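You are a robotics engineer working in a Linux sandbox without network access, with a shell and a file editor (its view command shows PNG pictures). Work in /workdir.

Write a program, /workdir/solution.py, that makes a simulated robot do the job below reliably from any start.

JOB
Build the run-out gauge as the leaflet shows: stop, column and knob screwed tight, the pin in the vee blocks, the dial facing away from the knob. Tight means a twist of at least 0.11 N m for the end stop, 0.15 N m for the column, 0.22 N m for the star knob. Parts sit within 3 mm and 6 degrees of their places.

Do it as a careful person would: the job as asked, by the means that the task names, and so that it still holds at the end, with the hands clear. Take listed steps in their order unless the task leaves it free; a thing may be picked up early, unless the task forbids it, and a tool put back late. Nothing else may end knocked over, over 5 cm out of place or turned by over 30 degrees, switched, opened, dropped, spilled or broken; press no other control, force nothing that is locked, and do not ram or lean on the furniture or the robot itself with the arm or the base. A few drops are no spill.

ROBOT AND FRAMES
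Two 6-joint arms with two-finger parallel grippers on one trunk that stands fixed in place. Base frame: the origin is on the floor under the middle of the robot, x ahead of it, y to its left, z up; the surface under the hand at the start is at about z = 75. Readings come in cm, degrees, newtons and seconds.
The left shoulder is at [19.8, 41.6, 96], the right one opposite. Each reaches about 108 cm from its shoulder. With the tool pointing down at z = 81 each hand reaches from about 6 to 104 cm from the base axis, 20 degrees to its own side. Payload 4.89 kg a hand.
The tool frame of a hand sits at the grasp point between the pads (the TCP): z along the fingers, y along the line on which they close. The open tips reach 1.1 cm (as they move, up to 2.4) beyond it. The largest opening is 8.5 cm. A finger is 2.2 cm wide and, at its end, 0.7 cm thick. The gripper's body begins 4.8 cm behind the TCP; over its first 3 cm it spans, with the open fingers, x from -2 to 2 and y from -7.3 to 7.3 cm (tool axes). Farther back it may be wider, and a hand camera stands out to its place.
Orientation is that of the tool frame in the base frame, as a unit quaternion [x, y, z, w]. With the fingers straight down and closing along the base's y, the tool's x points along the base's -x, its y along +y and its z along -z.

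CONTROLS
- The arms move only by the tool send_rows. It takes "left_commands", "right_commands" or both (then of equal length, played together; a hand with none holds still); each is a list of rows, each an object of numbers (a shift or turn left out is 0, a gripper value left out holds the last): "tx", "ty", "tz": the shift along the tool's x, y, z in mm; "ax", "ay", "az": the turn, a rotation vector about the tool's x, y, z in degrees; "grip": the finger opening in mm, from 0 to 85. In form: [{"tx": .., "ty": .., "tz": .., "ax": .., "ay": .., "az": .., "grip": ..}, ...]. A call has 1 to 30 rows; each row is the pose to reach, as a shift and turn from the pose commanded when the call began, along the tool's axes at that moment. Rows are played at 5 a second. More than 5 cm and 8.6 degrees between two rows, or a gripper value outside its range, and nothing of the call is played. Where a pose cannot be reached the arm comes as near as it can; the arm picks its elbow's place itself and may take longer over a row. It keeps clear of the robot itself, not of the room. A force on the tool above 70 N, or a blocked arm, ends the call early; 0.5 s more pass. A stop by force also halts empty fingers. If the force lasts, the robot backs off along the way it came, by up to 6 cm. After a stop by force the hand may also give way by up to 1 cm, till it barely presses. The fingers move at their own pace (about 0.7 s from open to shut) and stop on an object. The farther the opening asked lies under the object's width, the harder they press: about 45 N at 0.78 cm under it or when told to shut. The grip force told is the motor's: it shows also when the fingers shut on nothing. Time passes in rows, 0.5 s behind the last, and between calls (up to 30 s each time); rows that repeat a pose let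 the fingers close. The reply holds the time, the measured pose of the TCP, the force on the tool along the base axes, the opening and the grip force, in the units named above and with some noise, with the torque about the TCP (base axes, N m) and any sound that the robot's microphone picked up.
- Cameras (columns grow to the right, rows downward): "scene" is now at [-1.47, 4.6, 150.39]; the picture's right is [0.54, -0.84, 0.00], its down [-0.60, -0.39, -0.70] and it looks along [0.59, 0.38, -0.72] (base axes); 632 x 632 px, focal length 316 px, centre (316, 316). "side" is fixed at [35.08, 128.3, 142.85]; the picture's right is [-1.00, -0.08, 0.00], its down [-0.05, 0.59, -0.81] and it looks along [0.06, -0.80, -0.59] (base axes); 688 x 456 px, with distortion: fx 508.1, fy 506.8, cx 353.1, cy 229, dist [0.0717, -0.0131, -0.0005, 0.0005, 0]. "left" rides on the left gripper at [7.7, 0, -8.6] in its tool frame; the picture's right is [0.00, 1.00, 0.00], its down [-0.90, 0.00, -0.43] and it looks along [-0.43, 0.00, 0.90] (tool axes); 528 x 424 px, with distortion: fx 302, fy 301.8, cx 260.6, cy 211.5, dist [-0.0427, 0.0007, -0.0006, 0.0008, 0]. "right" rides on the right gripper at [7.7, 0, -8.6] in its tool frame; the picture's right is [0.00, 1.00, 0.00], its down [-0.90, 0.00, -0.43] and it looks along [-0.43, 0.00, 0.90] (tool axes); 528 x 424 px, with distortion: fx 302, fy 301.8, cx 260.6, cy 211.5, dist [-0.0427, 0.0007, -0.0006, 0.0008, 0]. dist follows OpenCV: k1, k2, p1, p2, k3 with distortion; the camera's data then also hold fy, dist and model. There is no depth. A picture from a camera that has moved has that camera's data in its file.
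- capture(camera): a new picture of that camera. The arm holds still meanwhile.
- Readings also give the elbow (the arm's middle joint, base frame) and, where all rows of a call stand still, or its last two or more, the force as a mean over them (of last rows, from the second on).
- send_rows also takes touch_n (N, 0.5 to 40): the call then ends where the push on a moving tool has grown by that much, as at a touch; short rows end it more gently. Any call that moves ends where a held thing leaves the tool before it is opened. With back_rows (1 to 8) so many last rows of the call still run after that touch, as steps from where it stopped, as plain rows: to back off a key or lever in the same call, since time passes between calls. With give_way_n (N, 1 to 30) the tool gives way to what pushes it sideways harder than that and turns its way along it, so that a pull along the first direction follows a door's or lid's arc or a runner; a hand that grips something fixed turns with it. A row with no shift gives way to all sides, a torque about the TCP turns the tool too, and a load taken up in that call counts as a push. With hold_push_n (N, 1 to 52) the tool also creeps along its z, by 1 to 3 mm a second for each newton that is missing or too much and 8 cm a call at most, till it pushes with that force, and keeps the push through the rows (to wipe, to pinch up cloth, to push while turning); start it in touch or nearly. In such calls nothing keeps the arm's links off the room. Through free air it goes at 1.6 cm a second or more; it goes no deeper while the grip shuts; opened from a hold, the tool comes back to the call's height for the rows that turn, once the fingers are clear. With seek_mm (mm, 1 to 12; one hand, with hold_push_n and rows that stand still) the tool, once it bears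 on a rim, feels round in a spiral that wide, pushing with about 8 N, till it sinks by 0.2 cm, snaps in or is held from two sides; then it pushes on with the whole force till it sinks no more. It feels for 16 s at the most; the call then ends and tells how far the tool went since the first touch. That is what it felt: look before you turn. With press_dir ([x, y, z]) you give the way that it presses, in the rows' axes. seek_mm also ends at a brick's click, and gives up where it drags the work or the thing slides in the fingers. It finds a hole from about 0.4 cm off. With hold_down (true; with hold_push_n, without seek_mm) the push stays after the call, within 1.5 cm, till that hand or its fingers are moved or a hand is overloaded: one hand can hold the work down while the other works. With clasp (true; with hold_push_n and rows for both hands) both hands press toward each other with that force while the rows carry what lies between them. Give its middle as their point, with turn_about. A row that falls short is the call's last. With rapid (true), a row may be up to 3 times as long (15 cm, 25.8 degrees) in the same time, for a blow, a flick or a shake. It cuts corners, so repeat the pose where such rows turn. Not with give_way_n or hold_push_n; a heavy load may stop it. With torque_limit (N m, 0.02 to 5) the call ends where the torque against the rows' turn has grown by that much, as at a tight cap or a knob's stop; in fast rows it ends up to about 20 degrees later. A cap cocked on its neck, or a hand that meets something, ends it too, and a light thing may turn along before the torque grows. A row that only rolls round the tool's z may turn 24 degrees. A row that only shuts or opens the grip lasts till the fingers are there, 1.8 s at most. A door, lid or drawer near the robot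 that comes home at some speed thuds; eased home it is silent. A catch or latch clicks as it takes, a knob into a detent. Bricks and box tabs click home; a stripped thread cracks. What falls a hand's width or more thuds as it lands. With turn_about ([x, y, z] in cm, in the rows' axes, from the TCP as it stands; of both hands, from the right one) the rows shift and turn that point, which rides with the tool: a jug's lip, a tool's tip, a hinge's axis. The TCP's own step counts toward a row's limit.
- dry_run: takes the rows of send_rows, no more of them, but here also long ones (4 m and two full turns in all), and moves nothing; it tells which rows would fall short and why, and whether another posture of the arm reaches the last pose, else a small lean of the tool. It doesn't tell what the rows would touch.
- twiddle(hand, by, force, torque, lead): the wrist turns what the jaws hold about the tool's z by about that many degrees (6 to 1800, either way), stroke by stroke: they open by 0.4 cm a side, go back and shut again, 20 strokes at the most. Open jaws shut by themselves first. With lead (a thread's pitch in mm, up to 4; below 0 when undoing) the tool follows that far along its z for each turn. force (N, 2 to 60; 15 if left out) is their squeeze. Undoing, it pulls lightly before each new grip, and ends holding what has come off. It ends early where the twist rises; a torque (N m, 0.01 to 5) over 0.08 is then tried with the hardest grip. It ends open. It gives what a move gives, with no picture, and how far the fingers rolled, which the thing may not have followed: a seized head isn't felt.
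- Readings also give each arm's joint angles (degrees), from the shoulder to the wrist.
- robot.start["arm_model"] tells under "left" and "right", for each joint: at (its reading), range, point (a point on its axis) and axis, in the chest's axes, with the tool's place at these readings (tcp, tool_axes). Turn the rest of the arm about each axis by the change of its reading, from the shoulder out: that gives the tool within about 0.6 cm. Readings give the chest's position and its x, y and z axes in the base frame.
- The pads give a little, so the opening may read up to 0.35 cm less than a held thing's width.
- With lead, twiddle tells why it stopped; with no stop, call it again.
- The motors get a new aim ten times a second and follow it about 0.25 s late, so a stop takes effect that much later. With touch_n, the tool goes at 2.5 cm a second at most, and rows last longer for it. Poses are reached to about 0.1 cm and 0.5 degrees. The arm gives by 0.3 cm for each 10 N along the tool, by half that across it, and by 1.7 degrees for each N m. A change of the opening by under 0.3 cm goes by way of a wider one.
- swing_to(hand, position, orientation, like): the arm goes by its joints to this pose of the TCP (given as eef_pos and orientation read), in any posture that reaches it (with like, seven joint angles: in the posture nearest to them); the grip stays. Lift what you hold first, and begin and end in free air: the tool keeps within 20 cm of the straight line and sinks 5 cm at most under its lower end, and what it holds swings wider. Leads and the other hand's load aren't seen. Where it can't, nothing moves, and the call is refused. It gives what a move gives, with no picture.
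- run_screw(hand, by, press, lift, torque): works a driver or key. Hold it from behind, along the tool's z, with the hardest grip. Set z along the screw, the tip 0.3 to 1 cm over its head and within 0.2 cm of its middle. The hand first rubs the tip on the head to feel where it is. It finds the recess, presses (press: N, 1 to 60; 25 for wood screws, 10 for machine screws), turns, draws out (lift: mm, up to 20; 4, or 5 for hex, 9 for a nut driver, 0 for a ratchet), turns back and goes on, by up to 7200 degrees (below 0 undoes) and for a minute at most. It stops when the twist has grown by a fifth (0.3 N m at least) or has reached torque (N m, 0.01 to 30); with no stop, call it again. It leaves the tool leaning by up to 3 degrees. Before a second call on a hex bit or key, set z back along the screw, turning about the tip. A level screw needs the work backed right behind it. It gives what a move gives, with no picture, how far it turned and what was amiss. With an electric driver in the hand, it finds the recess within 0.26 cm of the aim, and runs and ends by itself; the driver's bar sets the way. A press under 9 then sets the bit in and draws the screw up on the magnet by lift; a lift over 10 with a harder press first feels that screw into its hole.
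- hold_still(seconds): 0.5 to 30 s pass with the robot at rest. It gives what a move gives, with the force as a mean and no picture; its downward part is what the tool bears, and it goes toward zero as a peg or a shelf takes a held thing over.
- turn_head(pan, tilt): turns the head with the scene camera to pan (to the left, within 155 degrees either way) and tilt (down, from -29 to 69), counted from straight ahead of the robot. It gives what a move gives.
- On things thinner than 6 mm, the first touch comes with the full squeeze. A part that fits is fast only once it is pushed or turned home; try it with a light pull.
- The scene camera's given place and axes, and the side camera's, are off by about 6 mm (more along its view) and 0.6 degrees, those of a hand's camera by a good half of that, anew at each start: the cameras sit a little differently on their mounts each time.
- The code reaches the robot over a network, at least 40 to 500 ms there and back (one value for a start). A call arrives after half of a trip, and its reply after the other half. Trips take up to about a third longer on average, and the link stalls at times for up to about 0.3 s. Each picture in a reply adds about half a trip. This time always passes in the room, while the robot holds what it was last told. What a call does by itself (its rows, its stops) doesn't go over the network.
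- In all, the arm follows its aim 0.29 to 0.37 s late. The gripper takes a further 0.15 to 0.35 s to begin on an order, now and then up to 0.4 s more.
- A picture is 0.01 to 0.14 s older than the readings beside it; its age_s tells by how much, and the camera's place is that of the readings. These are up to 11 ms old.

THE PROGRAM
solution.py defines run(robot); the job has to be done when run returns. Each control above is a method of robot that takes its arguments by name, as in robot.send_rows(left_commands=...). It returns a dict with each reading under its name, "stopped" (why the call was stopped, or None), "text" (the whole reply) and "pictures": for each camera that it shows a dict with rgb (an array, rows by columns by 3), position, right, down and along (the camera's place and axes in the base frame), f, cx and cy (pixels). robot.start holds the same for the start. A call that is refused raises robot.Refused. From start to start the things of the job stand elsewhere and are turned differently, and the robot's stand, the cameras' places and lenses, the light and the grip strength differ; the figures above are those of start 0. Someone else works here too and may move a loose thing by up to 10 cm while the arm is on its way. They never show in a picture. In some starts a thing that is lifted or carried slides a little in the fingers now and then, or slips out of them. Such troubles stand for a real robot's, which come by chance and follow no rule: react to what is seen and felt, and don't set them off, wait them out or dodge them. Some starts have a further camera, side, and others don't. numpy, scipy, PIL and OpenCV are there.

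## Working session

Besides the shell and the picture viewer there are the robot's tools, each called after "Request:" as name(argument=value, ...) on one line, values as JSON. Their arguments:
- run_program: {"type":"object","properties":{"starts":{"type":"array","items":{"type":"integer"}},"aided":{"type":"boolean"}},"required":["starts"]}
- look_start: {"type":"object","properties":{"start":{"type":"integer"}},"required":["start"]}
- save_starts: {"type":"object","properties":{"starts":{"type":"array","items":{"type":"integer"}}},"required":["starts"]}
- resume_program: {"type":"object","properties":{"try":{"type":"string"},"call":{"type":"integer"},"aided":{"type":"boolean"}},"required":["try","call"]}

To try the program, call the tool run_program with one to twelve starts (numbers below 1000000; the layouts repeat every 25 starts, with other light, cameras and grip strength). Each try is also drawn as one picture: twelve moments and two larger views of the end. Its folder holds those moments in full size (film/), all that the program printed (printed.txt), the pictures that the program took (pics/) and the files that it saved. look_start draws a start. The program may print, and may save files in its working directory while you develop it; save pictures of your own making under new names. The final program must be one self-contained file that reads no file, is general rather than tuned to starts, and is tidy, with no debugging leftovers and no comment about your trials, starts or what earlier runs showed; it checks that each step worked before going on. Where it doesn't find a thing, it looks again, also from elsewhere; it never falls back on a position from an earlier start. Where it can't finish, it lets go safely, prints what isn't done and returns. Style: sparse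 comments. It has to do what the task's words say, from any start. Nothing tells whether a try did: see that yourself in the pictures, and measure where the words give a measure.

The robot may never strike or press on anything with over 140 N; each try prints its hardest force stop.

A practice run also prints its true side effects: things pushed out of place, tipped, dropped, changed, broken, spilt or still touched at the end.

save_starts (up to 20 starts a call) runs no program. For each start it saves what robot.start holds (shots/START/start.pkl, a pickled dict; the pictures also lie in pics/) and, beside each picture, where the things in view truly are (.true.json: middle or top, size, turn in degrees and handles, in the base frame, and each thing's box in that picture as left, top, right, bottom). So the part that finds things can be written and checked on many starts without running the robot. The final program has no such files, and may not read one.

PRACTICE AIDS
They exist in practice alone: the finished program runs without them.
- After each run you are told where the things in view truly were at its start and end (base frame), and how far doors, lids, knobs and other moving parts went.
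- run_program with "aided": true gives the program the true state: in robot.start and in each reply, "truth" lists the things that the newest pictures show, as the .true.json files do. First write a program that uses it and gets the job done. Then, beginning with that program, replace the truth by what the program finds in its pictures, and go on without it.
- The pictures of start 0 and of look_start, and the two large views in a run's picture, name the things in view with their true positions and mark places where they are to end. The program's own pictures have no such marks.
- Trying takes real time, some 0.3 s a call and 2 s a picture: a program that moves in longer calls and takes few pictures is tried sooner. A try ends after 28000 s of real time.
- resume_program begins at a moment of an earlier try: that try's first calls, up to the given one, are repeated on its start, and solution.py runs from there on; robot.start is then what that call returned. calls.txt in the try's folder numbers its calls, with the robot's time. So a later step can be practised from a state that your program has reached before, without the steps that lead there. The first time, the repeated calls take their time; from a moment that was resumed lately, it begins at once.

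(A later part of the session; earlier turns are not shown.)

```bash
cd /workdir && wc -l src/*.py && cat src/p0*.py src/p1*.py src/p2*.py
```

```text
  185 src/p0_geometry.py
  187 src/p1_kinematics.py
  365 src/p2_vision.py
  145 src/p3_parts.py
   87 src/p4_hand.py
  112 src/p5_bench.py
  273 src/p6_finder.py
  479 src/p7_fitter.py
 1833 total
"""Builds the run-out gauge. Lengths are in cm, angles in degrees, poses are 4 x 4 matrices."""
from collections import namedtuple
from functools import lru_cache
from itertools import chain, product

import cv2
import numpy as np
from numpy.linalg import inv, norm
from scipy.spatial import ConvexHull, Delaunay, cKDTree
from scipy.spatial.transform import Rotation

X, Y, Z = np.eye(3)
TABLE = 75.0


class Trouble(Exception):
    """A step did not go as planned."""


class OutOfReach(Trouble):
    """A part cannot be taken as it lies."""


# ---------------------------------------------------------------- geometry

def rot(axis, angle=1.0):
    return cv2.Rodrigues(np.asarray(axis, float) * np.radians(angle))[0]


def rotvec(R):
    return Rotation.from_matrix(R).as_rotvec(degrees=True)


def unit(v):
    return v / (norm(v, axis=-1, keepdims=True) + 1e-12)


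def frame(p=(0, 0, 0), R=np.eye(3)):
    T = np.eye(4)
    T[:3, :3], T[:3, 3] = R, p
    return T


def spin(angle, axis=Z):
    return frame(R=rot(axis, angle))


def nudge(v):
    return frame(v[:3], rot(v[3:]))


def slide(x, y, yaw, z=0.0):
    return frame((x, y, z), rot(Z, yaw))


def apply(T, points):
    return np.asarray(points, float) @ T[:3, :3].T + T[:3, 3]


def shifted(T, shift):
    return frame(T[:3, 3] + shift, T[:3, :3])


def about(point, motion):
    """The motion taken about a point, along the axes that the point is given in."""
    return frame(point) @ motion @ frame(-np.asarray(point))


def blend(a, b, share):
    turn = rot(rotvec(a[:3, :3].T @ b[:3, :3]), share)
    return frame(a[:3, 3] + (b[:3, 3] - a[:3, 3]) * share, a[:3, :3] @ turn)


def raised(T, height):
    return shifted(T, height * Z)


def backed(T, length):
    return T @ frame(-length * Z)


def level_gap(p, q):
    return norm((p - q)[..., :2], axis=-1)


def distance(a, b):
    return norm(a[:3, 3] - b[:3, 3])


def angle_between(u, v):
    return np.degrees(np.arccos(np.clip(u @ v, -1, 1)))


def turn_between(a, b):
    return np.degrees(np.arccos(np.clip(((a[:3, :3] * b[:3, :3]).sum() - 1) / 2, -1, 1)))


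def wrap(angle, period=360):
    return (angle + period / 2) % period - period / 2


def heading(v):
    return np.degrees(np.arctan2(v[1], v[0]))


def aligning(u, v):
    """The least rotation that takes the direction u to v."""
    return rot(unit(np.cross(u, v)), angle_between(u, v))


def pointing_down(yaw, pitch=0.0):
    """Tool axes with the camera behind the fingers, which lean by pitch toward the heading yaw."""
    return rot(Z, yaw) @ rot(-Y, pitch) @ np.diag([-1.0, 1.0, -1.0])


def box(x0, x1, y0, y1, z0, z1):
    return np.array(list(product((x0, x1), (y0, y1), (z0, z1))), float)


def circle(r, z, x=0.0, y=0.0, n=24):
    a = np.arange(n) * 2 * np.pi / n
    return np.c_[x + r * np.cos(a), y + r * np.sin(a), np.full(n, z)]


def oblong(x, y, width, length, z):
    return np.array([(x + i * width / 2, y + j * length / 2, z) for i, j in ((-1, -1), (1, -1), (1, 1), (-1, 1))])


def cylinder(r, z0, z1, bevel=0.0, x=0.0, y=0.0, n=24):
    rings = [(r - bevel, z0), (r, z0 + bevel), (r, z1 - bevel), (r - bevel, z1)] if bevel else [(r, z0), (r, z1)]
    return np.vstack([circle(a, z, x, y, n) for a, z in rings])


def disc(centre, radius, step):
    """Grid points within a circle, at the table's height."""
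    ticks = np.arange(-(radius // step), radius // step + 1) * step
    grid = np.array(list(product(ticks, ticks, [0.0])))
    return grid[norm(grid, axis=1) <= radius] + [centre[0], centre[1], TABLE]


def ramp(value, low, high):
    return np.clip((value - low) / (high - low), 0, 1)


class Solid:
    """A union of convex pieces."""

    def __init__(self, pieces):
        self.pieces = pieces
        self.hulls = [ConvexHull(p) for p in pieces]
        planes = [np.unique(h.equations.round(5), axis=0) for h in self.hulls]
        self.first = np.cumsum([0] + [len(p) for p in planes[:-1]])
        self.planes = np.vstack(planes)
        self.corners = np.vstack(pieces)
        self.centre = (self.corners.min(0) + self.corners.max(0)) / 2
        self.radius = norm(self.corners - self.centre, axis=1).max()

    def gap_to(self, points, limit=4.0):
        """Distance to the nearest point, erring low; negative inside."""
        near = points[((points - self.centre) ** 2).sum(1) < (self.radius + limit) ** 2]
        if not len(near):
            return limit
        depth = self.planes[:, :3] @ near.T + self.planes[:, 3:]
        return min(limit, min(part.max(0).min() for part in np.split(depth, self.first[1:])))

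    def lowest(self, T):
        return apply(T, self.corners)[:, 2].min()

    def hides(self, points, eye, shrink=0.03):
        a = points @ self.planes[:, :3].T + self.planes[:, 3] + shrink
        b = self.planes[:, :3] @ eye + self.planes[:, 3] + shrink
        t = a / (a - b + 1e-12)
        enter = np.maximum.reduceat(np.where(a > 0, np.where(b > 0, 2, t), 0), self.first, axis=1)
        leave = np.minimum.reduceat(np.where((b > 0) & (a <= 0), t, 1), self.first, axis=1)
        return (enter < leave).any(1)

    def surface(self, pitch):
        points = []
        for hull in self.hulls:
            for a, b, c in hull.points[hull.simplices]:
                n = int(max(norm(b - a), norm(c - a), norm(c - b)) / pitch * 1.5) + 1
                u, v = np.triu_indices(n + 1)
                points.append(a + np.outer(u, b - a) / n + np.outer(v - u, c - a) / n)
        points = np.vstack(points)
        return points[np.unique(np.round(points / pitch), axis=0, return_index=True)[1]]


# ---------------------------------------------------------------- the robot's body

SIDES = ('left', 'right')
MIRROR = {'left': np.diag([1.0, -1.0, 1.0, 1.0]), 'right': np.eye(4)}
ROOT = np.array([6.0, -42.0, 96.0])
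UPPER, FORE, OFFSET, WRIST, HAND = 42.5, 39.2, 13.4, 10.0, 24.2
LIMITS = np.array([[-165, 165], [-90, 108], [14, 158], [-60, 268], [15, 165], [-168, 168]])
OPEN = 8.5
LENS = np.array([7.7, 0.0, -8.6])
LENS_PITCH = 25.5


def root_of(side):
    return apply(MIRROR[side], ROOT)


def joints(side, T):
    """Joint angles for a tool pose, or None where it is out of reach."""
    T = MIRROR[side] @ T @ MIRROR[side]
    x, t = T[:3, 0], T[:3, 2]
    wrist = T[:3, 3] - HAND * t - ROOT
    radius = np.hypot(*wrist[:2])
    if radius <= OFFSET + 1:
        return None
    pan = np.arctan2(wrist[1], wrist[0]) - np.arcsin(OFFSET / radius)
    u, v = np.array([np.cos(pan), np.sin(pan), 0]), np.array([-np.sin(pan), np.cos(pan), 0])
    w = unit(t @ u * Z - t[2] * u)
    out, up = (wrist - WRIST * w) @ u, (wrist - WRIST * w)[2]
    c = (out * out + up * up - UPPER ** 2 - FORE ** 2) / (2 * UPPER * FORE)
    if abs(c) > 1:
        return None
    elbow = np.arccos(c)
    lift = np.arctan2(out, up) - np.arctan2(FORE * np.sin(elbow), UPPER + FORE * c)
    q = np.degrees([pan, lift, elbow, lift + elbow - np.arctan2(-w[2], w @ u), np.arccos(np.clip(t @ v, -1, 1)),
                    np.arctan2(T[:3, 1] @ w, -x @ w)])
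    return q


def in_range(q):
    return q is not None and bool(((q > LIMITS[:, 0]) & (q < LIMITS[:, 1])).all())


def strain(side, T):
    """How awkward a pose is for an arm; infinite where it is out of reach."""
    q = joints(side, T)
    if not in_range(q):
        return np.inf
    slack = np.minimum(q - LIMITS[:, 0], LIMITS[:, 1] - q)
    return 3 * (ramp(slack, 22, 0) ** 2).sum() + abs(q[5]) / 150 + (angle_between(T[:3, 2], -Z) / 25) ** 2


def posture(side, q):
    """The tool's pose and the points that the arm runs through, from the shoulder to the gripper."""
    pan, lift, elbow, bend, swing, roll = np.radians(q)
    u, v = np.array([np.cos(pan), np.sin(pan), 0]), np.array([-np.sin(pan), np.cos(pan), 0])
    dip = lift + elbow - bend
    w = np.cos(dip) * u - np.sin(dip) * Z
    t = (-np.sin(dip) * u - np.cos(dip) * Z) * np.sin(swing) + v * np.cos(swing)
    x = -w * np.cos(roll) - np.cross(t, w) * np.sin(roll)
    links = ROOT + np.cumsum([OFFSET * v, UPPER * (np.sin(lift) * u + np.cos(lift) * Z), -OFFSET * v,
                              FORE * (np.sin(lift + elbow) * u + np.cos(lift + elbow) * Z),
                              OFFSET * v, WRIST * w, (HAND - 14) * t], axis=0)
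    T = frame(links[-1] + 14 * t, np.c_[x, np.cross(t, x), t])
    return MIRROR[side] @ T @ MIRROR[side], apply(MIRROR[side], links)


def tip_reach(gap):
    """How far the fingertips stand beyond the TCP at this opening."""
    return 2.42 - 5.715 * (1 - np.sqrt(1 - ((gap - 1.15) / 11.43) ** 2))


def finger_pieces(gap):
    e, g, pieces = tip_reach(gap), gap / 2, []
    for s in (1, -1):
        pieces.append(np.r_[box(-1.1, 1.1, s * g, s * (g + .7), e - 3.8, e),
                            box(-.9, .9, s * g, s * (g + 1.35), e - 3.8, e - .6)])
        pieces.append(np.r_[box(-1.4, 1.4, s * g, s * (g + 1.4), e - 3.8, e - 3.7),
                            box(-1.7, 1.7, s * (g - .1), s * (g + 3.3), e - 5, e - 4.3),
                            box(-2, 2, s * .6, s * (6.4 + .23 * g), -9.5, -6.9 - .3 * g)])
    return pieces


@lru_cache(None)
def gripper_at(gap):
    body = [box(-2, 2, -3, 3, -9, -4.8), cylinder(4.3, -16, -8, n=8),
            box(2, 10.4, -1.8, 1.8, -12.4, -8), box(-6, -2, -2.1, 2.1, -12.8, -8.2)]
    return Solid(finger_pieces(gap) + body)


def gripper(gap):
    return gripper_at(round(float(gap), 1))


TRUNK = Solid([box(-11, 17.5, -55.5, 55.5, 76, 80.3), cylinder(5, 80, 156, x=-7, n=8)]
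              + [cylinder(8, 80, 104, x=6, y=y, n=12) for y in (42, -42)]).surface(2.0)


def segment_gap(points, a, b):
    share = np.clip((points - a) @ (b - a) / ((b - a) @ (b - a)), 0, 1)
    return np.sqrt(((points - a - np.outer(share, b - a)) ** 2).sum(1).min())


def clearance(side, T, gap, cloud, load=None):
    """Room round the arm and its load at a tool pose; -9 where that pose cannot be taken."""
    q = joints(side, T)
    if not in_range(q):
        return -9.0
    hand, links, to_tool = gripper(gap), posture(side, q)[1], inv(T)
    if hand.lowest(T) < TABLE + .05 or links[:, 2].min() < TABLE + 8:
        return -9.0
    room = hand.gap_to(apply(to_tool, np.r_[cloud, TRUNK]))
    upper_arm = links[0] + np.outer(np.linspace(-.1, .8, 12), links[1] - links[0])
    room = min(room, hand.gap_to(apply(to_tool, upper_arm), 12) - 6.5)
    tall = cloud[cloud[:, 2] > links[2:, 2].min() - 11]
    if len(tall):
        room = min(room, min(segment_gap(tall, a, b) for a, b in zip(links[2:], links[3:])) - 7)
    if load:
        shape, grasp = load
        room = min(room, shape.gap_to(apply(inv(T @ grasp), cloud)), shape.lowest(T @ grasp) - TABLE)
    return room


def straight(a, b, step, turn=8.0):
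    n = int(max(1, np.ceil(distance(a, b) / step), np.ceil(turn_between(a, b) / turn)))
    return [blend(a, b, k / n) for k in range(1, n + 1)]


def paced(path, step, turn):
    """The path as rows of even length, without its first pose."""
    effort = np.cumsum([0] + [max(distance(a, b) / step, turn_between(a, b) / turn, 1e-6)
                              for a, b in zip(path, path[1:])])
    marks = np.linspace(0, effort[-1], int(np.ceil(effort[-1])) + 1)[1:]
    places = np.interp(marks, effort, np.arange(len(path))).clip(0, len(path) - 1.000001)
    return [blend(path[int(p)], path[int(p) + 1], p % 1) for p in places]


def leg(side, start, goal, room, margin):
    """Stretches from start to goal that keep as low as the things below allow, or None."""
    qa, qb = joints(side, start), joints(side, goal)
    if qa is None or not in_range(qb):
        return None
    n = int(max(2, (abs(qb - qa) / [1.4, 1.4, 2.5, 4, 4, 7]).max()))
    path = [posture(side, q)[0] for q in np.linspace(qa, qb, n + 1)]
    run = np.cumsum([0] + [distance(a, b) + turn_between(a, b) / 8 for a, b in zip(path, path[1:])])
    ends = room(start), room(goal)
    needs = np.minimum(margin, np.minimum(max(ends[0], 0) + run / 2, ends[1] + (run[-1] - run) / 2)) - .05
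    heights = np.linspace(start[2, 3], goal[2, 3], n + 1)
    for k in range(1, n):
        while room(raised(path[k], heights[k] - path[k][2, 3])) < needs[k]:
            heights[k] += 1.5
            if heights[k] > TABLE + 48:
                return None
    heights = (heights[None] - abs(run[None] - run[:, None]) * .8).max(1)
    path = [raised(T, z - T[2, 3]) for T, z in zip(path, heights)]
    up, down = [start] + straight(start, path[0], 1.5), [path[-1]] + straight(path[-1], goal, 1.5)
    checks = [(T, needs[0]) for T in up[2:]] + list(zip(path[1:], needs[1:])) + [(T, needs[-1]) for T in down]
    if any(room(T) < need - .4 for T, need in checks):
        return None
    return [part for part in (up, path, down) if part is path or distance(part[0], part[-1]) > .05]


def route(side, start, goal, room, margin=2.0):
    """Stretches that lead from start to goal, if need be backing out and swinging round nearer the shoulder."""
    def drawn_in(T):
        out = unit((T[:3, 3] - root_of(side)) * [1, 1, 0])
        return frame(root_of(side) + 48 * out + 15 * Z, pointing_down(heading(out)))

    def way_out(T, length):
        way = [T] + straight(T, backed(T, length), 1.5)
        return way if length == 0 or all(room(P) > min(room(T), margin) - .4 for P in way[1:]) else None

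    for detour, back_start, back_goal in product((False, True), (0, 7, 15), (0, 7, 15)):
        out, into = way_out(start, back_start), way_out(goal, back_goal)
        if out is None or into is None:
            continue
        stops = [out[-1]] + ([drawn_in(start), drawn_in(goal)] if detour else []) + [into[-1]]
        way = [out] if back_start else []
        for a, b in zip(stops, stops[1:]):
            stretches = leg(side, a, b, room, margin)
            if stretches is None:
                break
            way += stretches
        else:
            return way + ([into[::-1]] if back_goal else [])
    return None


# ---------------------------------------------------------------- seeing

BINS = 8


class Shape(Solid):
    """A solid with the edges that a camera can see: outlines, creases and marks (loop, normal of its face)."""

    def __init__(self, pieces, marks=(), pitch=.2, painted=None):
        super().__init__(pieces)
        edges = [(a, b, n, n, True) for loop, n in marks for a, b in zip(loop, np.roll(loop, -1, 0))]
        marked = len(edges)
        for hull in self.hulls:
            normals = hull.equations[:, :3]
            for i, (triangle, neighbours) in enumerate(zip(hull.simplices, hull.neighbors)):
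                for k, j in enumerate(neighbours):
                    bend = normals[i] @ normals[j]
                    if j > i and bend < .9999:
                        edges.append((*hull.points[np.delete(triangle, k)], normals[i], normals[j], bend < .55))
        rows = []
        for k, (a, b, n1, n2, sharp) in enumerate(edges):
< truncated lines 406-481 >
                cv2.polylines(self.free, [outline], True, 0, 16 if (mount == np.eye(4)).all() else 3)
        for point in links:
            depth = (point - self.eye) @ self.pose[:3, 2]
            if depth > .6 * norm(point - self.eye):
                centre = self.project(point).clip(-3000, 3000).astype(int).tolist()
                cv2.circle(self.free, centre, int(8 * self.K[0, 0] * norm(point - self.eye) / depth ** 2), 0, -1)
        self.table = np.median(self.rgb[self.free > 0], axis=0)
        self.cache = {}

    def remount(self, mount):
        self.pose = self.given @ mount
        self.eye, self.matrix = self.pose[:3, 3], self.pose[:3, :3] @ self.K.T

    def project(self, points):
        h = (points - self.eye) @ self.matrix
        return h[..., :2] / np.maximum(h[..., 2:], .5)

    def pixel(self, uv):
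        u, v = (uv + .5).astype(np.int32).T
        return (v.clip(0, self.height - 1) * self.width + u.clip(0, self.width - 1)).T

    def scale(self, point):
        return self.K[0, 0] / max((point - self.eye) @ self.pose[:3, 2], 5)

    def depths(self, things):
        """For each pixel, how far one can see past the fingers and these things."""
        depth = np.where(self.free > 0, np.float32(1e3), np.float32(-1e3))
        for thing in things:
            eye, rays = apply(inv(thing.pose), self.eye), inv(self.matrix) @ thing.pose[:3, :3]
            if (apply(thing.pose, thing.shape.centre) - self.eye) @ self.pose[:3, 2] < -thing.shape.radius:
                continue
            for piece, planes in zip(thing.shape.pieces, np.split(thing.shape.planes, thing.shape.first[1:])):
                h = (apply(thing.pose, piece) - self.eye) @ self.matrix
                uv = h[:, :2] / h[:, 2:] if h[:, 2].min() > 1 else np.array([[0, 0], [self.width, self.height]])
                u0, v0 = np.clip(uv.min(0), 0, [self.width, self.height]).astype(int)
                u1, v1 = np.clip(uv.max(0) + 2, 0, [self.width, self.height]).astype(int)
                u, v = np.arange(u0, u1, dtype=np.float32), np.arange(v0, v1, dtype=np.float32)[:, None]
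                enter, leave = np.zeros((v1 - v0, u1 - u0), np.float32), np.float32(1e3)
                for (a, b, c), outside in zip((planes[:, :3] @ rays.T).tolist(), (planes[:, :3] @ eye + planes[:, 3]).tolist()):
                    closing = -(a * u + b * v + c)
                    t = outside / np.maximum(closing, 1e-6) if outside > 0 else outside / np.minimum(closing, -1e-6)
                    enter, leave = (np.maximum(enter, t), leave) if outside > 0 else (enter, np.minimum(leave, t))
                window = depth[v0:v1, u0:u1]
                np.minimum(window, np.where(enter < leave, enter, 1e3), out=window)
        return depth.ravel()

    def shows(self, points, depths):
        return (points - self.eye) @ self.pose[:3, 2] < depths[self.pixel(self.project(points))] + .15

    def balance(self, spots, things=()):
        """Takes the table's colour from these spots on it."""
        points = spots[self.shows(spots, self.depths(things))]
        if len(points) > 20:
            self.table = np.median(self.rgb.reshape(-1, 3)[self.pixel(self.project(points))], axis=0)
            self.cache = {}

    def tint(self, name):
        """For each pixel, how well it suits a colour, in percent."""
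        if name not in self.cache:
            logs = np.log((cv2.GaussianBlur(self.rgb, (0, 0), .8) + 6) / (self.table + 6))
            self.cache[name] = (100 * TINTS[name](*cv2.split(logs))).astype(np.int8).ravel()
        return self.cache[name]

    def response(self, spread):
        """For each edge direction and pixel, how surely such an edge lies within the spread, in percent."""
        spread = min((0, 1, 2, 3, 5, 8), key=lambda s: abs(s - spread))
        if spread not in self.cache:
            rgb = self.rgb / np.float32(self.table.mean())
            gx, gy = cv2.Sobel(rgb, -1, 1, 0, scale=1 / 8), cv2.Sobel(rgb, -1, 0, 1, scale=1 / 8)
            xx, xy, yy = [(a * b).mean(2) for a, b in ((gx, gx), (gx, gy), (gy, gy))]
            size = np.sqrt(xx + yy)
            crest = ramp(size / (cv2.dilate(size, np.ones((3, 3))) + 1e-6), .6, .9) * ramp(size, .008, .05)
            normal = np.arctan2(2 * xy, xx - yy) / 2
            maps = []
            for k in range(BINS):
                edge = crest * ramp(abs(np.cos(normal - k * np.pi / BINS)), .8, .97)
                near = cv2.dilate(edge, cv2.getStructuringElement(cv2.MORPH_ELLIPSE, (2 * spread + 1,) * 2))
                near = cv2.GaussianBlur(near, (0, 0), .5 + .3 * spread)
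                maps.append((100 * near - 60 * cv2.blur(near, (21 + 6 * spread,) * 2)).round().astype(np.int8).ravel())
            self.cache[spread] = np.array(maps)
        return self.cache[spread]

    def trace(self, shape, T, i):
        """Pixels and normals of edge samples."""
        points = apply(T, shape.points[i])
        uv = self.project(points)
        along = unit(self.project(points + .02 * shape.tangents[i] @ T[:3, :3].T) - uv)
        return uv, np.c_[-along[:, 1], along[:, 0]]

    def outline(self, shape, T, depths):
        i = shape.edges(apply(inv(T), self.eye))
        i = i[self.shows(apply(T, shape.points[i]), depths)]
        return (i, *self.trace(shape, T, i))

    def snap(self, uv, normals, reach):
        """Offset and strength of the likeliest edge along each normal."""
        d = np.arange(-reach - 1, reach + 1.01, .5)
        q = (uv[:, None] + normals[:, None] * d[:, None]).astype(np.float32)
        profile = cv2.remap(self.rgb, q[..., 0], q[..., 1], cv2.INTER_LINEAR)
        slope = norm(profile[:, 2:] - profile[:, :-2], axis=2)
        d, middle, rows = d[2:-2], slope[:, 1:-1], np.arange(len(uv))
        peak = (middle >= slope[:, :-2]) & (middle >= slope[:, 2:])
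        j = (peak * np.sqrt(middle) * np.exp(-.85 * (d / reach) ** 2)).argmax(1)
        a, b, c = slope[rows, j], slope[rows, j + 1], slope[rows, j + 2]
        return d[j] + (.25 * (a - c) / np.minimum(a - 2 * b + c, -1e-3)).clip(-.5, .5), peak[rows, j] * ramp(b, 2, 16)

    def roughness(self, T, radius, z):
        """How much the brightness changes along a cylinder about this height, on the side that faces the camera."""
        facing = heading(apply(inv(T), self.eye))
        rim = np.array([rot(Z, facing + a) @ X for a in range(-60, 61, 8)]) * radius
        uv = self.project(apply(T, rim[:, None] + np.outer(z + np.arange(-.35, .36, .07), Z))).astype(np.float32)
        if not self.free.ravel()[self.pixel(uv)].all():
            return np.nan
        shade = np.log(cv2.remap(self.rgb, uv[..., 0], uv[..., 1], cv2.INTER_LINEAR).mean(2) + 25)
        return ((shade[:, 4:] - 2 * shade[:, 2:-2] + shade[:, :-4]) ** 2).mean()

    def match(self, shape, tint, T, shifts, slack, depths):
        """For each shift of the pose: the share of its edges in view, and how well edges, colour and ground agree."""
        i, beside = shape.sketch(apply(inv(T), self.eye))
        normals = self.trace(shape, T, i)[1]
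        bins = np.round(np.arctan2(normals[:, 1], normals[:, 0]) / np.pi * BINS).astype(int) % BINS
        h = ((apply(T, np.r_[shape.points[i], shape.inner, beside]) - self.eye) @ self.matrix).astype(np.float32)
        h = h + (shifts @ self.matrix).astype(np.float32)[:, None]
        pixel = self.pixel(h[..., :2] / np.maximum(h[..., 2:], .5))
        n, m = len(i), len(i) + len(shape.inner)
        seen, ground = h[:, :m, 2] < depths[pixel[:, :m]] + .15, (depths[pixel[:, m:]] > 500) & (T[2, 3] < TABLE + 5)
        edges = self.response(slack * self.scale(T[:3, 3]))[bins, pixel[:, :n]] * seen[:, :n] * np.float32(.01)
        mean = edges.sum(1) / (seen[:, :n].sum(1) + 1)
        facing = np.cos((bins[:, None] - np.arange(BINS)) * np.pi / BINS) ** 6
        weakest = ((edges @ facing + mean[:, None]) / (seen[:, :n] @ facing + 1)).min(1)
        colour = (self.tint(tint)[pixel[:, n:m]] * seen[:, n:]).sum(1) / 100 / (seen[:, n:].sum(1) + .5)
        bare = ((self.tint('table')[pixel[:, m:]] * ground).sum(1) / 100 + 3) / (ground.sum(1) + 3)
        share = seen[:, :n].mean(1)
        return share, ((mean + weakest) / 2).clip(0) * ramp(colour, -.1, .6) * ramp(bare, -.1, .75) * ramp(share, -1.5, .9)


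def rate(sights, shape, tint, T, shifts=np.zeros((1, 3)), slack=.05, least_seen=.45):
    """How well a shape at this pose, and at its shifts, explains the views; sights are (view, depths)."""
    total, weight = np.zeros(len(shifts)), np.zeros(len(shifts))
    centre = apply(T, shape.centre)
    for view, depths in sights:
        uv, scale = view.project(centre), view.scale(centre)
        if (abs(uv - view.K[:2, 2]) < view.K[:2, 2] + (shape.radius + 3) * scale).all():
            share, score = view.match(shape, tint, T, shifts, slack, depths)
            share = share ** 2 * min(1, scale * shape.radius / 16)
            total, weight = total + share * score, weight + share
    return total / np.maximum(weight, least_seen)


def exposure(sights, shape, T):
    """The largest share of a shape's edges that one of the views would show."""
    return max((view.match(shape, 'table', T, np.zeros((1, 3)), .05, depths)[0][0] for view, depths in sights), default=0)


def promising(sights, shape, tint, rest, spots):
    """The spots over which the views show the right colour, with edges all round."""
    middle = spots + apply(rest, shape.centre) * Z
    votes, shown = np.zeros(len(spots)), np.zeros(len(spots))
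    for view, depths in sights:
        seen = view.shows(middle, depths)
        if seen.any():
            size = int(np.clip(view.scale(middle[seen].mean(0)) * min(shape.radius, 3), 3, 41))
            likely = cv2.blur(ramp(view.tint(tint), 40, 70).reshape(view.height, -1).astype(np.float32), (size, size))
            if shape.radius < 8:
                for edges in view.response(1).reshape(BINS // 2, 2, view.height, -1) > 40:
                    likely *= cv2.dilate(edges.any(0).astype(np.uint8), np.ones((2 * size + 3,) * 2))
            votes += seen * ramp(likely.ravel()[view.pixel(view.project(middle))], .1, .3)
            shown += seen
    return spots[votes > .6 * shown]


def scan(sights, shape, tint, rests, spots, step, keep):
    """The best few poses among these rest poses, centred over these spots."""
    tiles, found = np.unique(spots[:, :2] // max(5, step * 12), axis=0, return_inverse=True)[1].ravel(), []
    for k in np.unique(tiles):
        tile = spots[tiles == k]
        centre = tile.mean(0)
        clearest = sorted(sights, key=lambda s: -s[0].shows(tile + Z, s[1]).mean() * s[0].scale(centre))[:3]
        for rest in rests:
            T = shifted(rest, centre - apply(rest, shape.centre) * [1, 1, 0])
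            scores = rate(clearest if shape.radius < 8 else sights, shape, tint, T, tile - centre, step * .6)
            found.append((scores.max(), shifted(T, tile[scores.argmax()] - centre)))
    best = []
    for score, T in sorted(found, key=lambda f: -f[0]):
        if score > .05 and len(best) < keep and all(distance(T, B) > 3 * step or turn_between(T, B) > 40 for B in best):
            best.append(T)
    return best


def fit(scene, sigma, reaches=(6, 4, 3, 2, 2)):
    """Least-squares match of edges. scene(x) lists (view, depths, shape, pose); sigma bounds each unknown."""
    sigma = np.array(sigma, float)
    x = np.zeros(len(sigma))
    for reach in reaches:
        samples = []
        for k, (view, depths, shape, T) in enumerate(scene(x)):
            i, uv, normals = view.outline(shape, T, depths)
            if len(i):
                offset, strength = view.snap(uv, normals, reach)
                samples.append((k, i, uv + normals * offset[:, None], normals, strength * shape.shares(i, apply(inv(T), view.eye))))
        if not samples:
            break

        def misfit(x):
            items = scene(x)
            return np.concatenate([((items[k][0].project(apply(items[k][3], items[k][2].points[i])) - edge) * normals).sum(1)
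                                   for k, i, edge, normals, _ in samples])

        strength, start = np.concatenate([s[4] for s in samples]), misfit(x)
        J = np.array([(misfit(x + e * 1e-3) - start) / 1e-3 for e in np.eye(len(x))]).T
        change = 0 * x
        for k in range(6):
            w = strength / (1 + ((start + J @ change) / max(.5, reach * .6 ** (k + 1))) ** 2)
            change = np.linalg.solve(J.T @ (J * w[:, None]) + np.diag(sigma ** -2), -J.T @ (w * start) - x / sigma ** 2)
        x = x + change
    return x


def refine(sights, shape, T, reaches=(4, 3, 2, 2), sigma=(1, 1, 10)):
    """The pose shifted and turned on its support, to suit the views."""
    centre = apply(T, shape.centre)

    def moved(x):
        return about(centre, slide(*x)) @ T

    return moved(fit(lambda x: [(view, depths, shape, moved(x)) for view, depths in sights], sigma, reaches))


def sharpen(sights, shape, tint, T, step, swing):
    """The best of a fine grid of poses round this one, refined."""
    centre, shifts = apply(T, shape.centre), disc((0, 0), step, step / 4.01) * [1, 1, 0]
    poses = [about(centre, spin(a)) @ T for a in np.linspace(-swing, swing, 7 if swing else 1)]
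    scores = np.array([rate(sights, shape, tint, P, shifts, step / 6) for P in poses])
    k, j = np.unravel_index(scores.argmax(), scores.shape)
    return refine(sights, shape, shifted(poses[k], shifts[j]), (3, 2, 2))


def search(sights, shape, tint, rests, spots, step, keep=6):
    """Likely poses as (score, pose)."""
    swing = .8 * turn_between(*rests[:2]) if len(rests) > 1 else 0
    poses = [sharpen(sights, shape, tint, T, step, swing) for T in scan(sights, shape, tint, rests, spots, step, keep)]
    return [(rate(sights, shape, tint, T)[0], T) for T in poses]


def table_edge(sights, origin, outward, distances):
    """The nearest long straight edge at the table's height, as (normal, offset), or None."""
    lines = []
    for turn in range(-12, 13):
        normal = rot(Z, turn) @ outward
        along = np.cross(Z, normal)
        points = origin + distances[:, None, None] * normal + np.arange(-33, 34, 1.5)[:, None] * along
        total, count = 0, 12
        for view, depths in sights:
            uv = view.project(points)
            du, dv = np.moveaxis(view.project(points + .1 * along) - uv, -1, 0)
            bins = np.round(np.arctan2(du, -dv) / np.pi * BINS).astype(int) % BINS
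            seen = view.shows(points, depths)
            total = total + (view.response(2)[bins, view.pixel(uv)] * seen).sum(1) / 100
            count = count + seen.sum(1)
        lines += [(score, d, normal) for score, d in zip(total / count, distances)]
    best = max(line[0] for line in lines)
    if best < .2:
        return None
    nearest = min(d for score, d, _ in lines if score > .7 * best)
    _, d, normal = max((line for line in lines if line[1] < nearest + 1), key=lambda line: line[0])
    return normal, origin @ normal + d
```

```bash
cd /workdir && cat src/p3*.py src/p4*.py
```

```text
# ---------------------------------------------------------------- the things on the table

DECK = 2.5


def lying_cylinder(r, y0, y1, z, bevel=0.0):
    return cylinder(r, y0, y1, bevel)[:, [0, 2, 1]] + z * Z


def bores(height, *holes):
    return [(circle(r, z, 0, y), n) for r, y in holes for z, n in ((height, Z), (0, -Z))]


def ring(outer, inner, height):
    return Shape([cylinder(outer, 0, height)], bores(height, (inner, 0)))


def vee_block():
    half = np.array([(x, y, z) for x in (-.5, .5) for y, z in ((0, 0), (1.8, 0), (1.8, 4.2), (.8, 4.2), (0, 3.4))])
    return Shape([half, half * [1, -1, 1], box(-.5, .5, -1.7, 1.7, 0, 3.4)])


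def star_knob():
    lobes = np.r_[cylinder(.5, 1.5, 2.7, .1, 0, 1.35, 12), cylinder(.5, 1.5, 2.7, .1, 0, -1.35, 12),
                  box(-1.05, 1.05, -.01, .01, 1.55, 2.65)]
    return Shape([lobes @ rot(Z, a) for a in (0, 60, 120)] + [cylinder(.85, 0, 1.6)], [(circle(.45, 0), -Z)])


def base_plate():
    rims = [oblong(0, 0, 14.4 + .6 * np.cos(a), 16.4 + .6 * np.cos(a), z + way * .3 * np.sin(a))
            for a in np.radians([0, 30, 60, 90]) for z, way in ((DECK - .3, 1), (.6, -1))]
    marks = circle(.71, DECK, 0, 6), oblong(1.7, -4.8, 1.26, 3.86, DECK), oblong(-1.7, -4.8, 1.26, 3.86, DECK)
    shape = Shape([np.vstack(rims)], [(loop, Z) for loop in marks], pitch=.15)
    crisp = (shape.points[:, 2] > 2) & ~(abs(shape.points[:, :2]) > [6.9, 7.9]).all(1)
    shape.weights *= np.where(shape.marked, 1, np.where(crisp, .7, .05))
    return shape


def dial_indicator():
    stem = [lying_cylinder(r, y0, y1, .8) for r, y0, y1 in ((.6, -2.4, -2), (.42, -4.7, -2), (.2, -6.2, -4.6), (.3, 2, 2.9))]
    body = cylinder(2.05, 0, 1.25)
    shape = Shape([body, cylinder(2.2, 1.2, 1.6)] + stem, [(circle(2.03, 1.63), Z)], painted=[body])
    shape.weights *= np.where(norm(shape.points[:, :2], axis=1) > 2.25, 1.5, np.where(shape.marked, .8, .4))
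    shape.centre, shape.radius = .8 * Z, 6.3
    return shape


def leaflet_stand():
    board = np.array([(x, y + t, z) for x in (-21, 21) for y, z in ((-9.65, 0), (3.85, 26.5)) for t in (0, .4)])
    return Shape([board, box(-21, 21, -9.4, 9.65, 0, .3)], pitch=.8)


BASE = base_plate()
HOLDER = Shape([box(-8.5, 8.5, -2.8, 2.8, 0, 4.6), box(-1.3, -.1, -2.2, 2.2, 4.5, 5.2)],
               [(circle(.72, 4.6, -5.5), Z), (circle(.5, 4.6, 5), Z)], pitch=.3)
LEAFLET = leaflet_stand()
STOP = Shape([cylinder(1, 0, 4.2, .1)], [(circle(.35, 0), -Z), (circle(.96, 4.17), Z)])
COLUMN = Shape([cylinder(1.386, 0, 3.15, n=6) @ rot(Z, 30), cylinder(.6, 3, 6.6, .08, n=16), cylinder(.38, 6.5, 8.3, .08, n=12)],
               [(circle(.61, 3.15), Z), (circle(.33, 8.3), Z)])
ROD = Shape([cylinder(.6, 0, 8.5, .1, n=20)], [(circle(.55, 8.47), Z)], painted=[cylinder(.6, 8.3, 8.5)])
VEE = vee_block()
PIN = Shape([cylinder(.6, -2.4, 2.4, .05)])
THICK, THIN, WASHER = ring(1.24, .7, 1.4), ring(1.24, .7, 1.0), ring(1.28, .48, .4)
ARM = Shape([box(-1.5, 1.5, -7, 7, 0, 1.2)], bores(1.2, (.7, 5.4), (.66, 1.1), (.76, -5.4)))
KNOB = star_knob()
BUSH = Shape([cylinder(1.1, 1.2, 2), cylinder(.69, 0, 1.3, .08, n=20)], bores(2, (.52, 0)))
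DIAL = dial_indicator()

Grip = namedtuple('Grip', 'point axes width depth cost', defaults=[0])
Thread = namedtuple('Thread', 'lead start needed')
Notch = namedtuple('Notch', 'height faint', defaults=[0])
PLUNGER = Grip(np.array([0, -5.9, .8]), np.array([axis for axis in circle(1, 0) if abs(axis[0]) > .45]), .4, .5)


class Thing:
    """downs are the sides that it can rest on; it looks alike when turned by period about its z (0: round).

    A plain cylinder's ends are told apart by a notch at a height along it.
    """

    def __init__(self, name, shape, tint, period=360, downs=(-Z,), notch=None):
        self.name, self.shape, self.tint, self.period, self.notch = name, shape, tint, period, notch
        turns = [spin(180, X) if down[2] > 0 else frame(R=aligning(down, -Z)) for down in downs]
        self.rests = [raised(T, -shape.lowest(T)) if T[2, 2] < .9 else T for T in turns]
        self.pose = self.last_seen = None

    def headings(self, rest):
        """A pose in each heading that looks different."""
        period = self.period if abs(rest[2, 2]) > .9 else 360
        return [spin(a) @ rest for a in np.arange(0, period or 1, np.clip(40 / self.shape.radius, 7, 20))]


class Part(Thing):
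    """seat is its pose on the base, entry how far over that it can first touch, and turns are as good as none.

    mate is the part and the hole that take it, and home its pose in the parts holder.
    """

    def __init__(self, name, shape, tint, seat, entry, grips, turns, thread=None, mate=None, home=None, **looks):
        super().__init__(name, shape, tint, **looks)
        self.seat, self.entry, self.grips, self.turns = seat, entry, grips, turns
        self.thread, self.mate, self.home = thread, mate, home
        self.fitted = False


def kit():
    """The parts in the leaflet's order."""
    def grip(z, width, depth, axes=circle(1, 0), cost=0, y=0):
        return Grip(np.array([0, y, z]), np.array(axes), width, depth, cost)

    def at(x, y, z):
        return frame((x, y, z))

    spins, still = [spin(a) for a in range(0, 360, 15)], [np.eye(4)]
    flat, tall, any_side = dict(period=0), dict(period=0, downs=(-Z, -X)), (-Z, -X, Z)
    stop = Part('end stop', STOP, 'yellow', at(-3.45, -4.8, DECK), 1.1, [grip(3.1, 2, .9)], spins,
                Thread(1.0, .4, .11), period=0, downs=any_side, notch=Notch(1.3))
    column = Part('column', COLUMN, 'steel', at(0, 1.7, DECK), 1.2,
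                  [grip(2.5, 2.4, .9, circle(1, 0, n=6)), grip(5.2, 1.2, .6, cost=4)], spins,
                  Thread(1.25, .5, .15), period=60, downs=(-Z, -X))
    rod = Part('guide rod', ROD, 'steel', at(0, 6, 1.3), 1.2, [grip(7.4, 1.2, .9), grip(1.1, 1.2, .9, cost=1)],
               spins + [about(ROD.centre, spin(180, X)) @ S for S in spins], home=at(-5.5, 0, .4), **tall)
    vees = [Part('vee block', VEE, 'black', at(x, -4.8, 1.3), 1.2,
                 [grip(3.4, 3.6, .9, (Y, -Y)), grip(2.9, 1, .7, (X, -X), 2)], spins[::12], period=180, downs=(-Z, -X))
            for x in (-1.7, 1.7)]
    pin = Part('setting pin', PIN, 'steel', frame((.1, -4.8, 5.55), aligning(-X, -Z)), .6, [grip(0, 1.2, .35, (Y, -Y))],
               spins, period=0, downs=(-X,), notch=Notch(-1.45))
    thick = Part('thick spacer', THICK, 'blue', at(0, 1.7, 5.6), 5.2, [grip(.7, 2.48, .5)], spins, **tall)
    thin = Part('thin spacer', THIN, 'red', at(0, 1.7, 7), 3.8, [grip(.5, 2.48, .35)], spins, **tall)
    arm = Part('gauge arm', ARM, 'yellow', at(0, .6, 8), 2.8,
               [grip(.6, 3, .42, (X, -X), abs(y) * .6, y) for y in (0, -3, 3, -5.5, 5.5)], still)
    washer = Part('washer', WASHER, 'steel', at(0, 1.7, 9.2), 1.6, [grip(.25, 2.56, .25)], spins,
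                  home=at(-.7, 0, 5.2), **flat)
    knob = Part('star knob', KNOB, 'black', at(0, 1.7, 9.6), 1.2, [grip(2.1, 3.65, .9)], spins,
                Thread(1.25, .75, .22), period=60, downs=any_side)
    bush = Part('stem bush', BUSH, 'yellow', at(0, -4.8, 8), 1.2, [grip(1.65, 2.2, .38)], spins,
                mate=(arm, -5.4 * Y), period=0, downs=any_side)
    askew = [axis for axis in circle(1, 0) if .1 < abs(axis[1]) < .8]
    dial = Part('dial indicator', DIAL, 'steel', frame((0, -4, 12.4), rot(X, 90)), 3.8,
                [grip(.8, 4.4, .65, (X, -X)), grip(.8, 4.4, .65, askew, 6), grip(.8, 1.6, .9, (Z, -Z), y=1)],
                [about(DIAL.centre, spin(a, Y)) for a in range(0, 360, 15)], mate=(bush, 0 * Y), downs=(-Z, Z),
                notch=Notch(1.2, .03))
    return [stop, column, rod, *vees, pin, thick, thin, arm, washer, knob, bush, dial]


# ---------------------------------------------------------------- one arm

class Rig:
    """The robot and its latest readings."""

    def __init__(self, robot):
        self.robot, self.now = robot, robot.start

    def call(self, control, **arguments):
        try:
            reply = getattr(self.robot, control)(**arguments)
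        except self.robot.Refused as refusal:
            raise Trouble(f'{control} was refused: {refusal}')
        if 'left_eef_pos' in reply:
            self.now = reply
        return reply

    def picture(self, camera):
        self.call('hold_still', seconds=.5)
        return self.call('capture', camera=camera)['pictures'][camera]


class Hand:
    def __init__(self, rig, side):
        self.rig, self.side, self.root = rig, side, root_of(side)
        self.mount = np.eye(4)
        self.calibrated = self.parked = False
        self.part = self.grip = self.grasp = None

    def reading(self, name):
        return np.array(self.rig.now[f'{self.side}_{name}'])

    @property
    def pose(self):
        return frame(self.reading('eef_pos'), Rotation.from_quat(self.reading('orientation')).as_matrix())

    @property
    def gap(self):
        return float(self.reading('finger_gap'))

    def holds(self, grip):
        return -.4 < self.gap - grip.width < .3

    def send(self, rows, **options):
        self.parked = False
        return self.rig.call('send_rows', **{f'{self.side}_commands': rows}, **options)['stopped']

    def follow(self, poses, opening=None, **options):
        """Plays the poses as rows and tells why the arm stopped early, if it did."""
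        start, rows = self.pose, []
        for k, T in enumerate(poses):
            step = inv(start) @ T
            row = dict(zip(('tx', 'ty', 'tz', 'ax', 'ay', 'az'), np.r_[step[:3, 3] * 10, rotvec(step[:3, :3])].tolist()))
            rows.append(row if opening is None else dict(row, grip=float(opening * 10)))
            if len(rows) == 30 or turn_between(start, T) > 165 or k == len(poses) - 1:
                stopped = self.send(rows, **options)
                if stopped:
                    return stopped
                start, rows = T, []
        return None

    def line(self, goal, step=1.5, **options):
        return self.follow(straight(self.pose, goal, step), **options)

    def settle(self, goal, tolerance=.04):
        for _ in range(5):
            error = self.pose[:3, 3] - goal[:3, 3]
            if norm(error * [1, 1, .6]) < tolerance and turn_between(self.pose, goal) < .4:
                break
            stopped = self.follow(straight(self.pose, goal, .8) + [goal])
            if stopped:
                raise Trouble(stopped)

    def set_opening(self, opening):
        self.send([{'grip': float(np.clip(opening, 0, OPEN) * 10)}] * 2)

    def look(self):
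        picture = self.rig.picture(self.side)
        q, limbs = joints(self.side, self.pose), []
        if q is not None:
            links = np.r_[[self.root - 18 * Z, self.root], posture(self.side, q)[1][:4]]
            limbs = np.vstack([np.linspace(a, b, 9) for a, b in zip(links, links[1:])])
        if self.part:
            self.part.pose = self.pose @ self.grasp
        return View(picture, self.pose, self.gap, self.mount, limbs)
```

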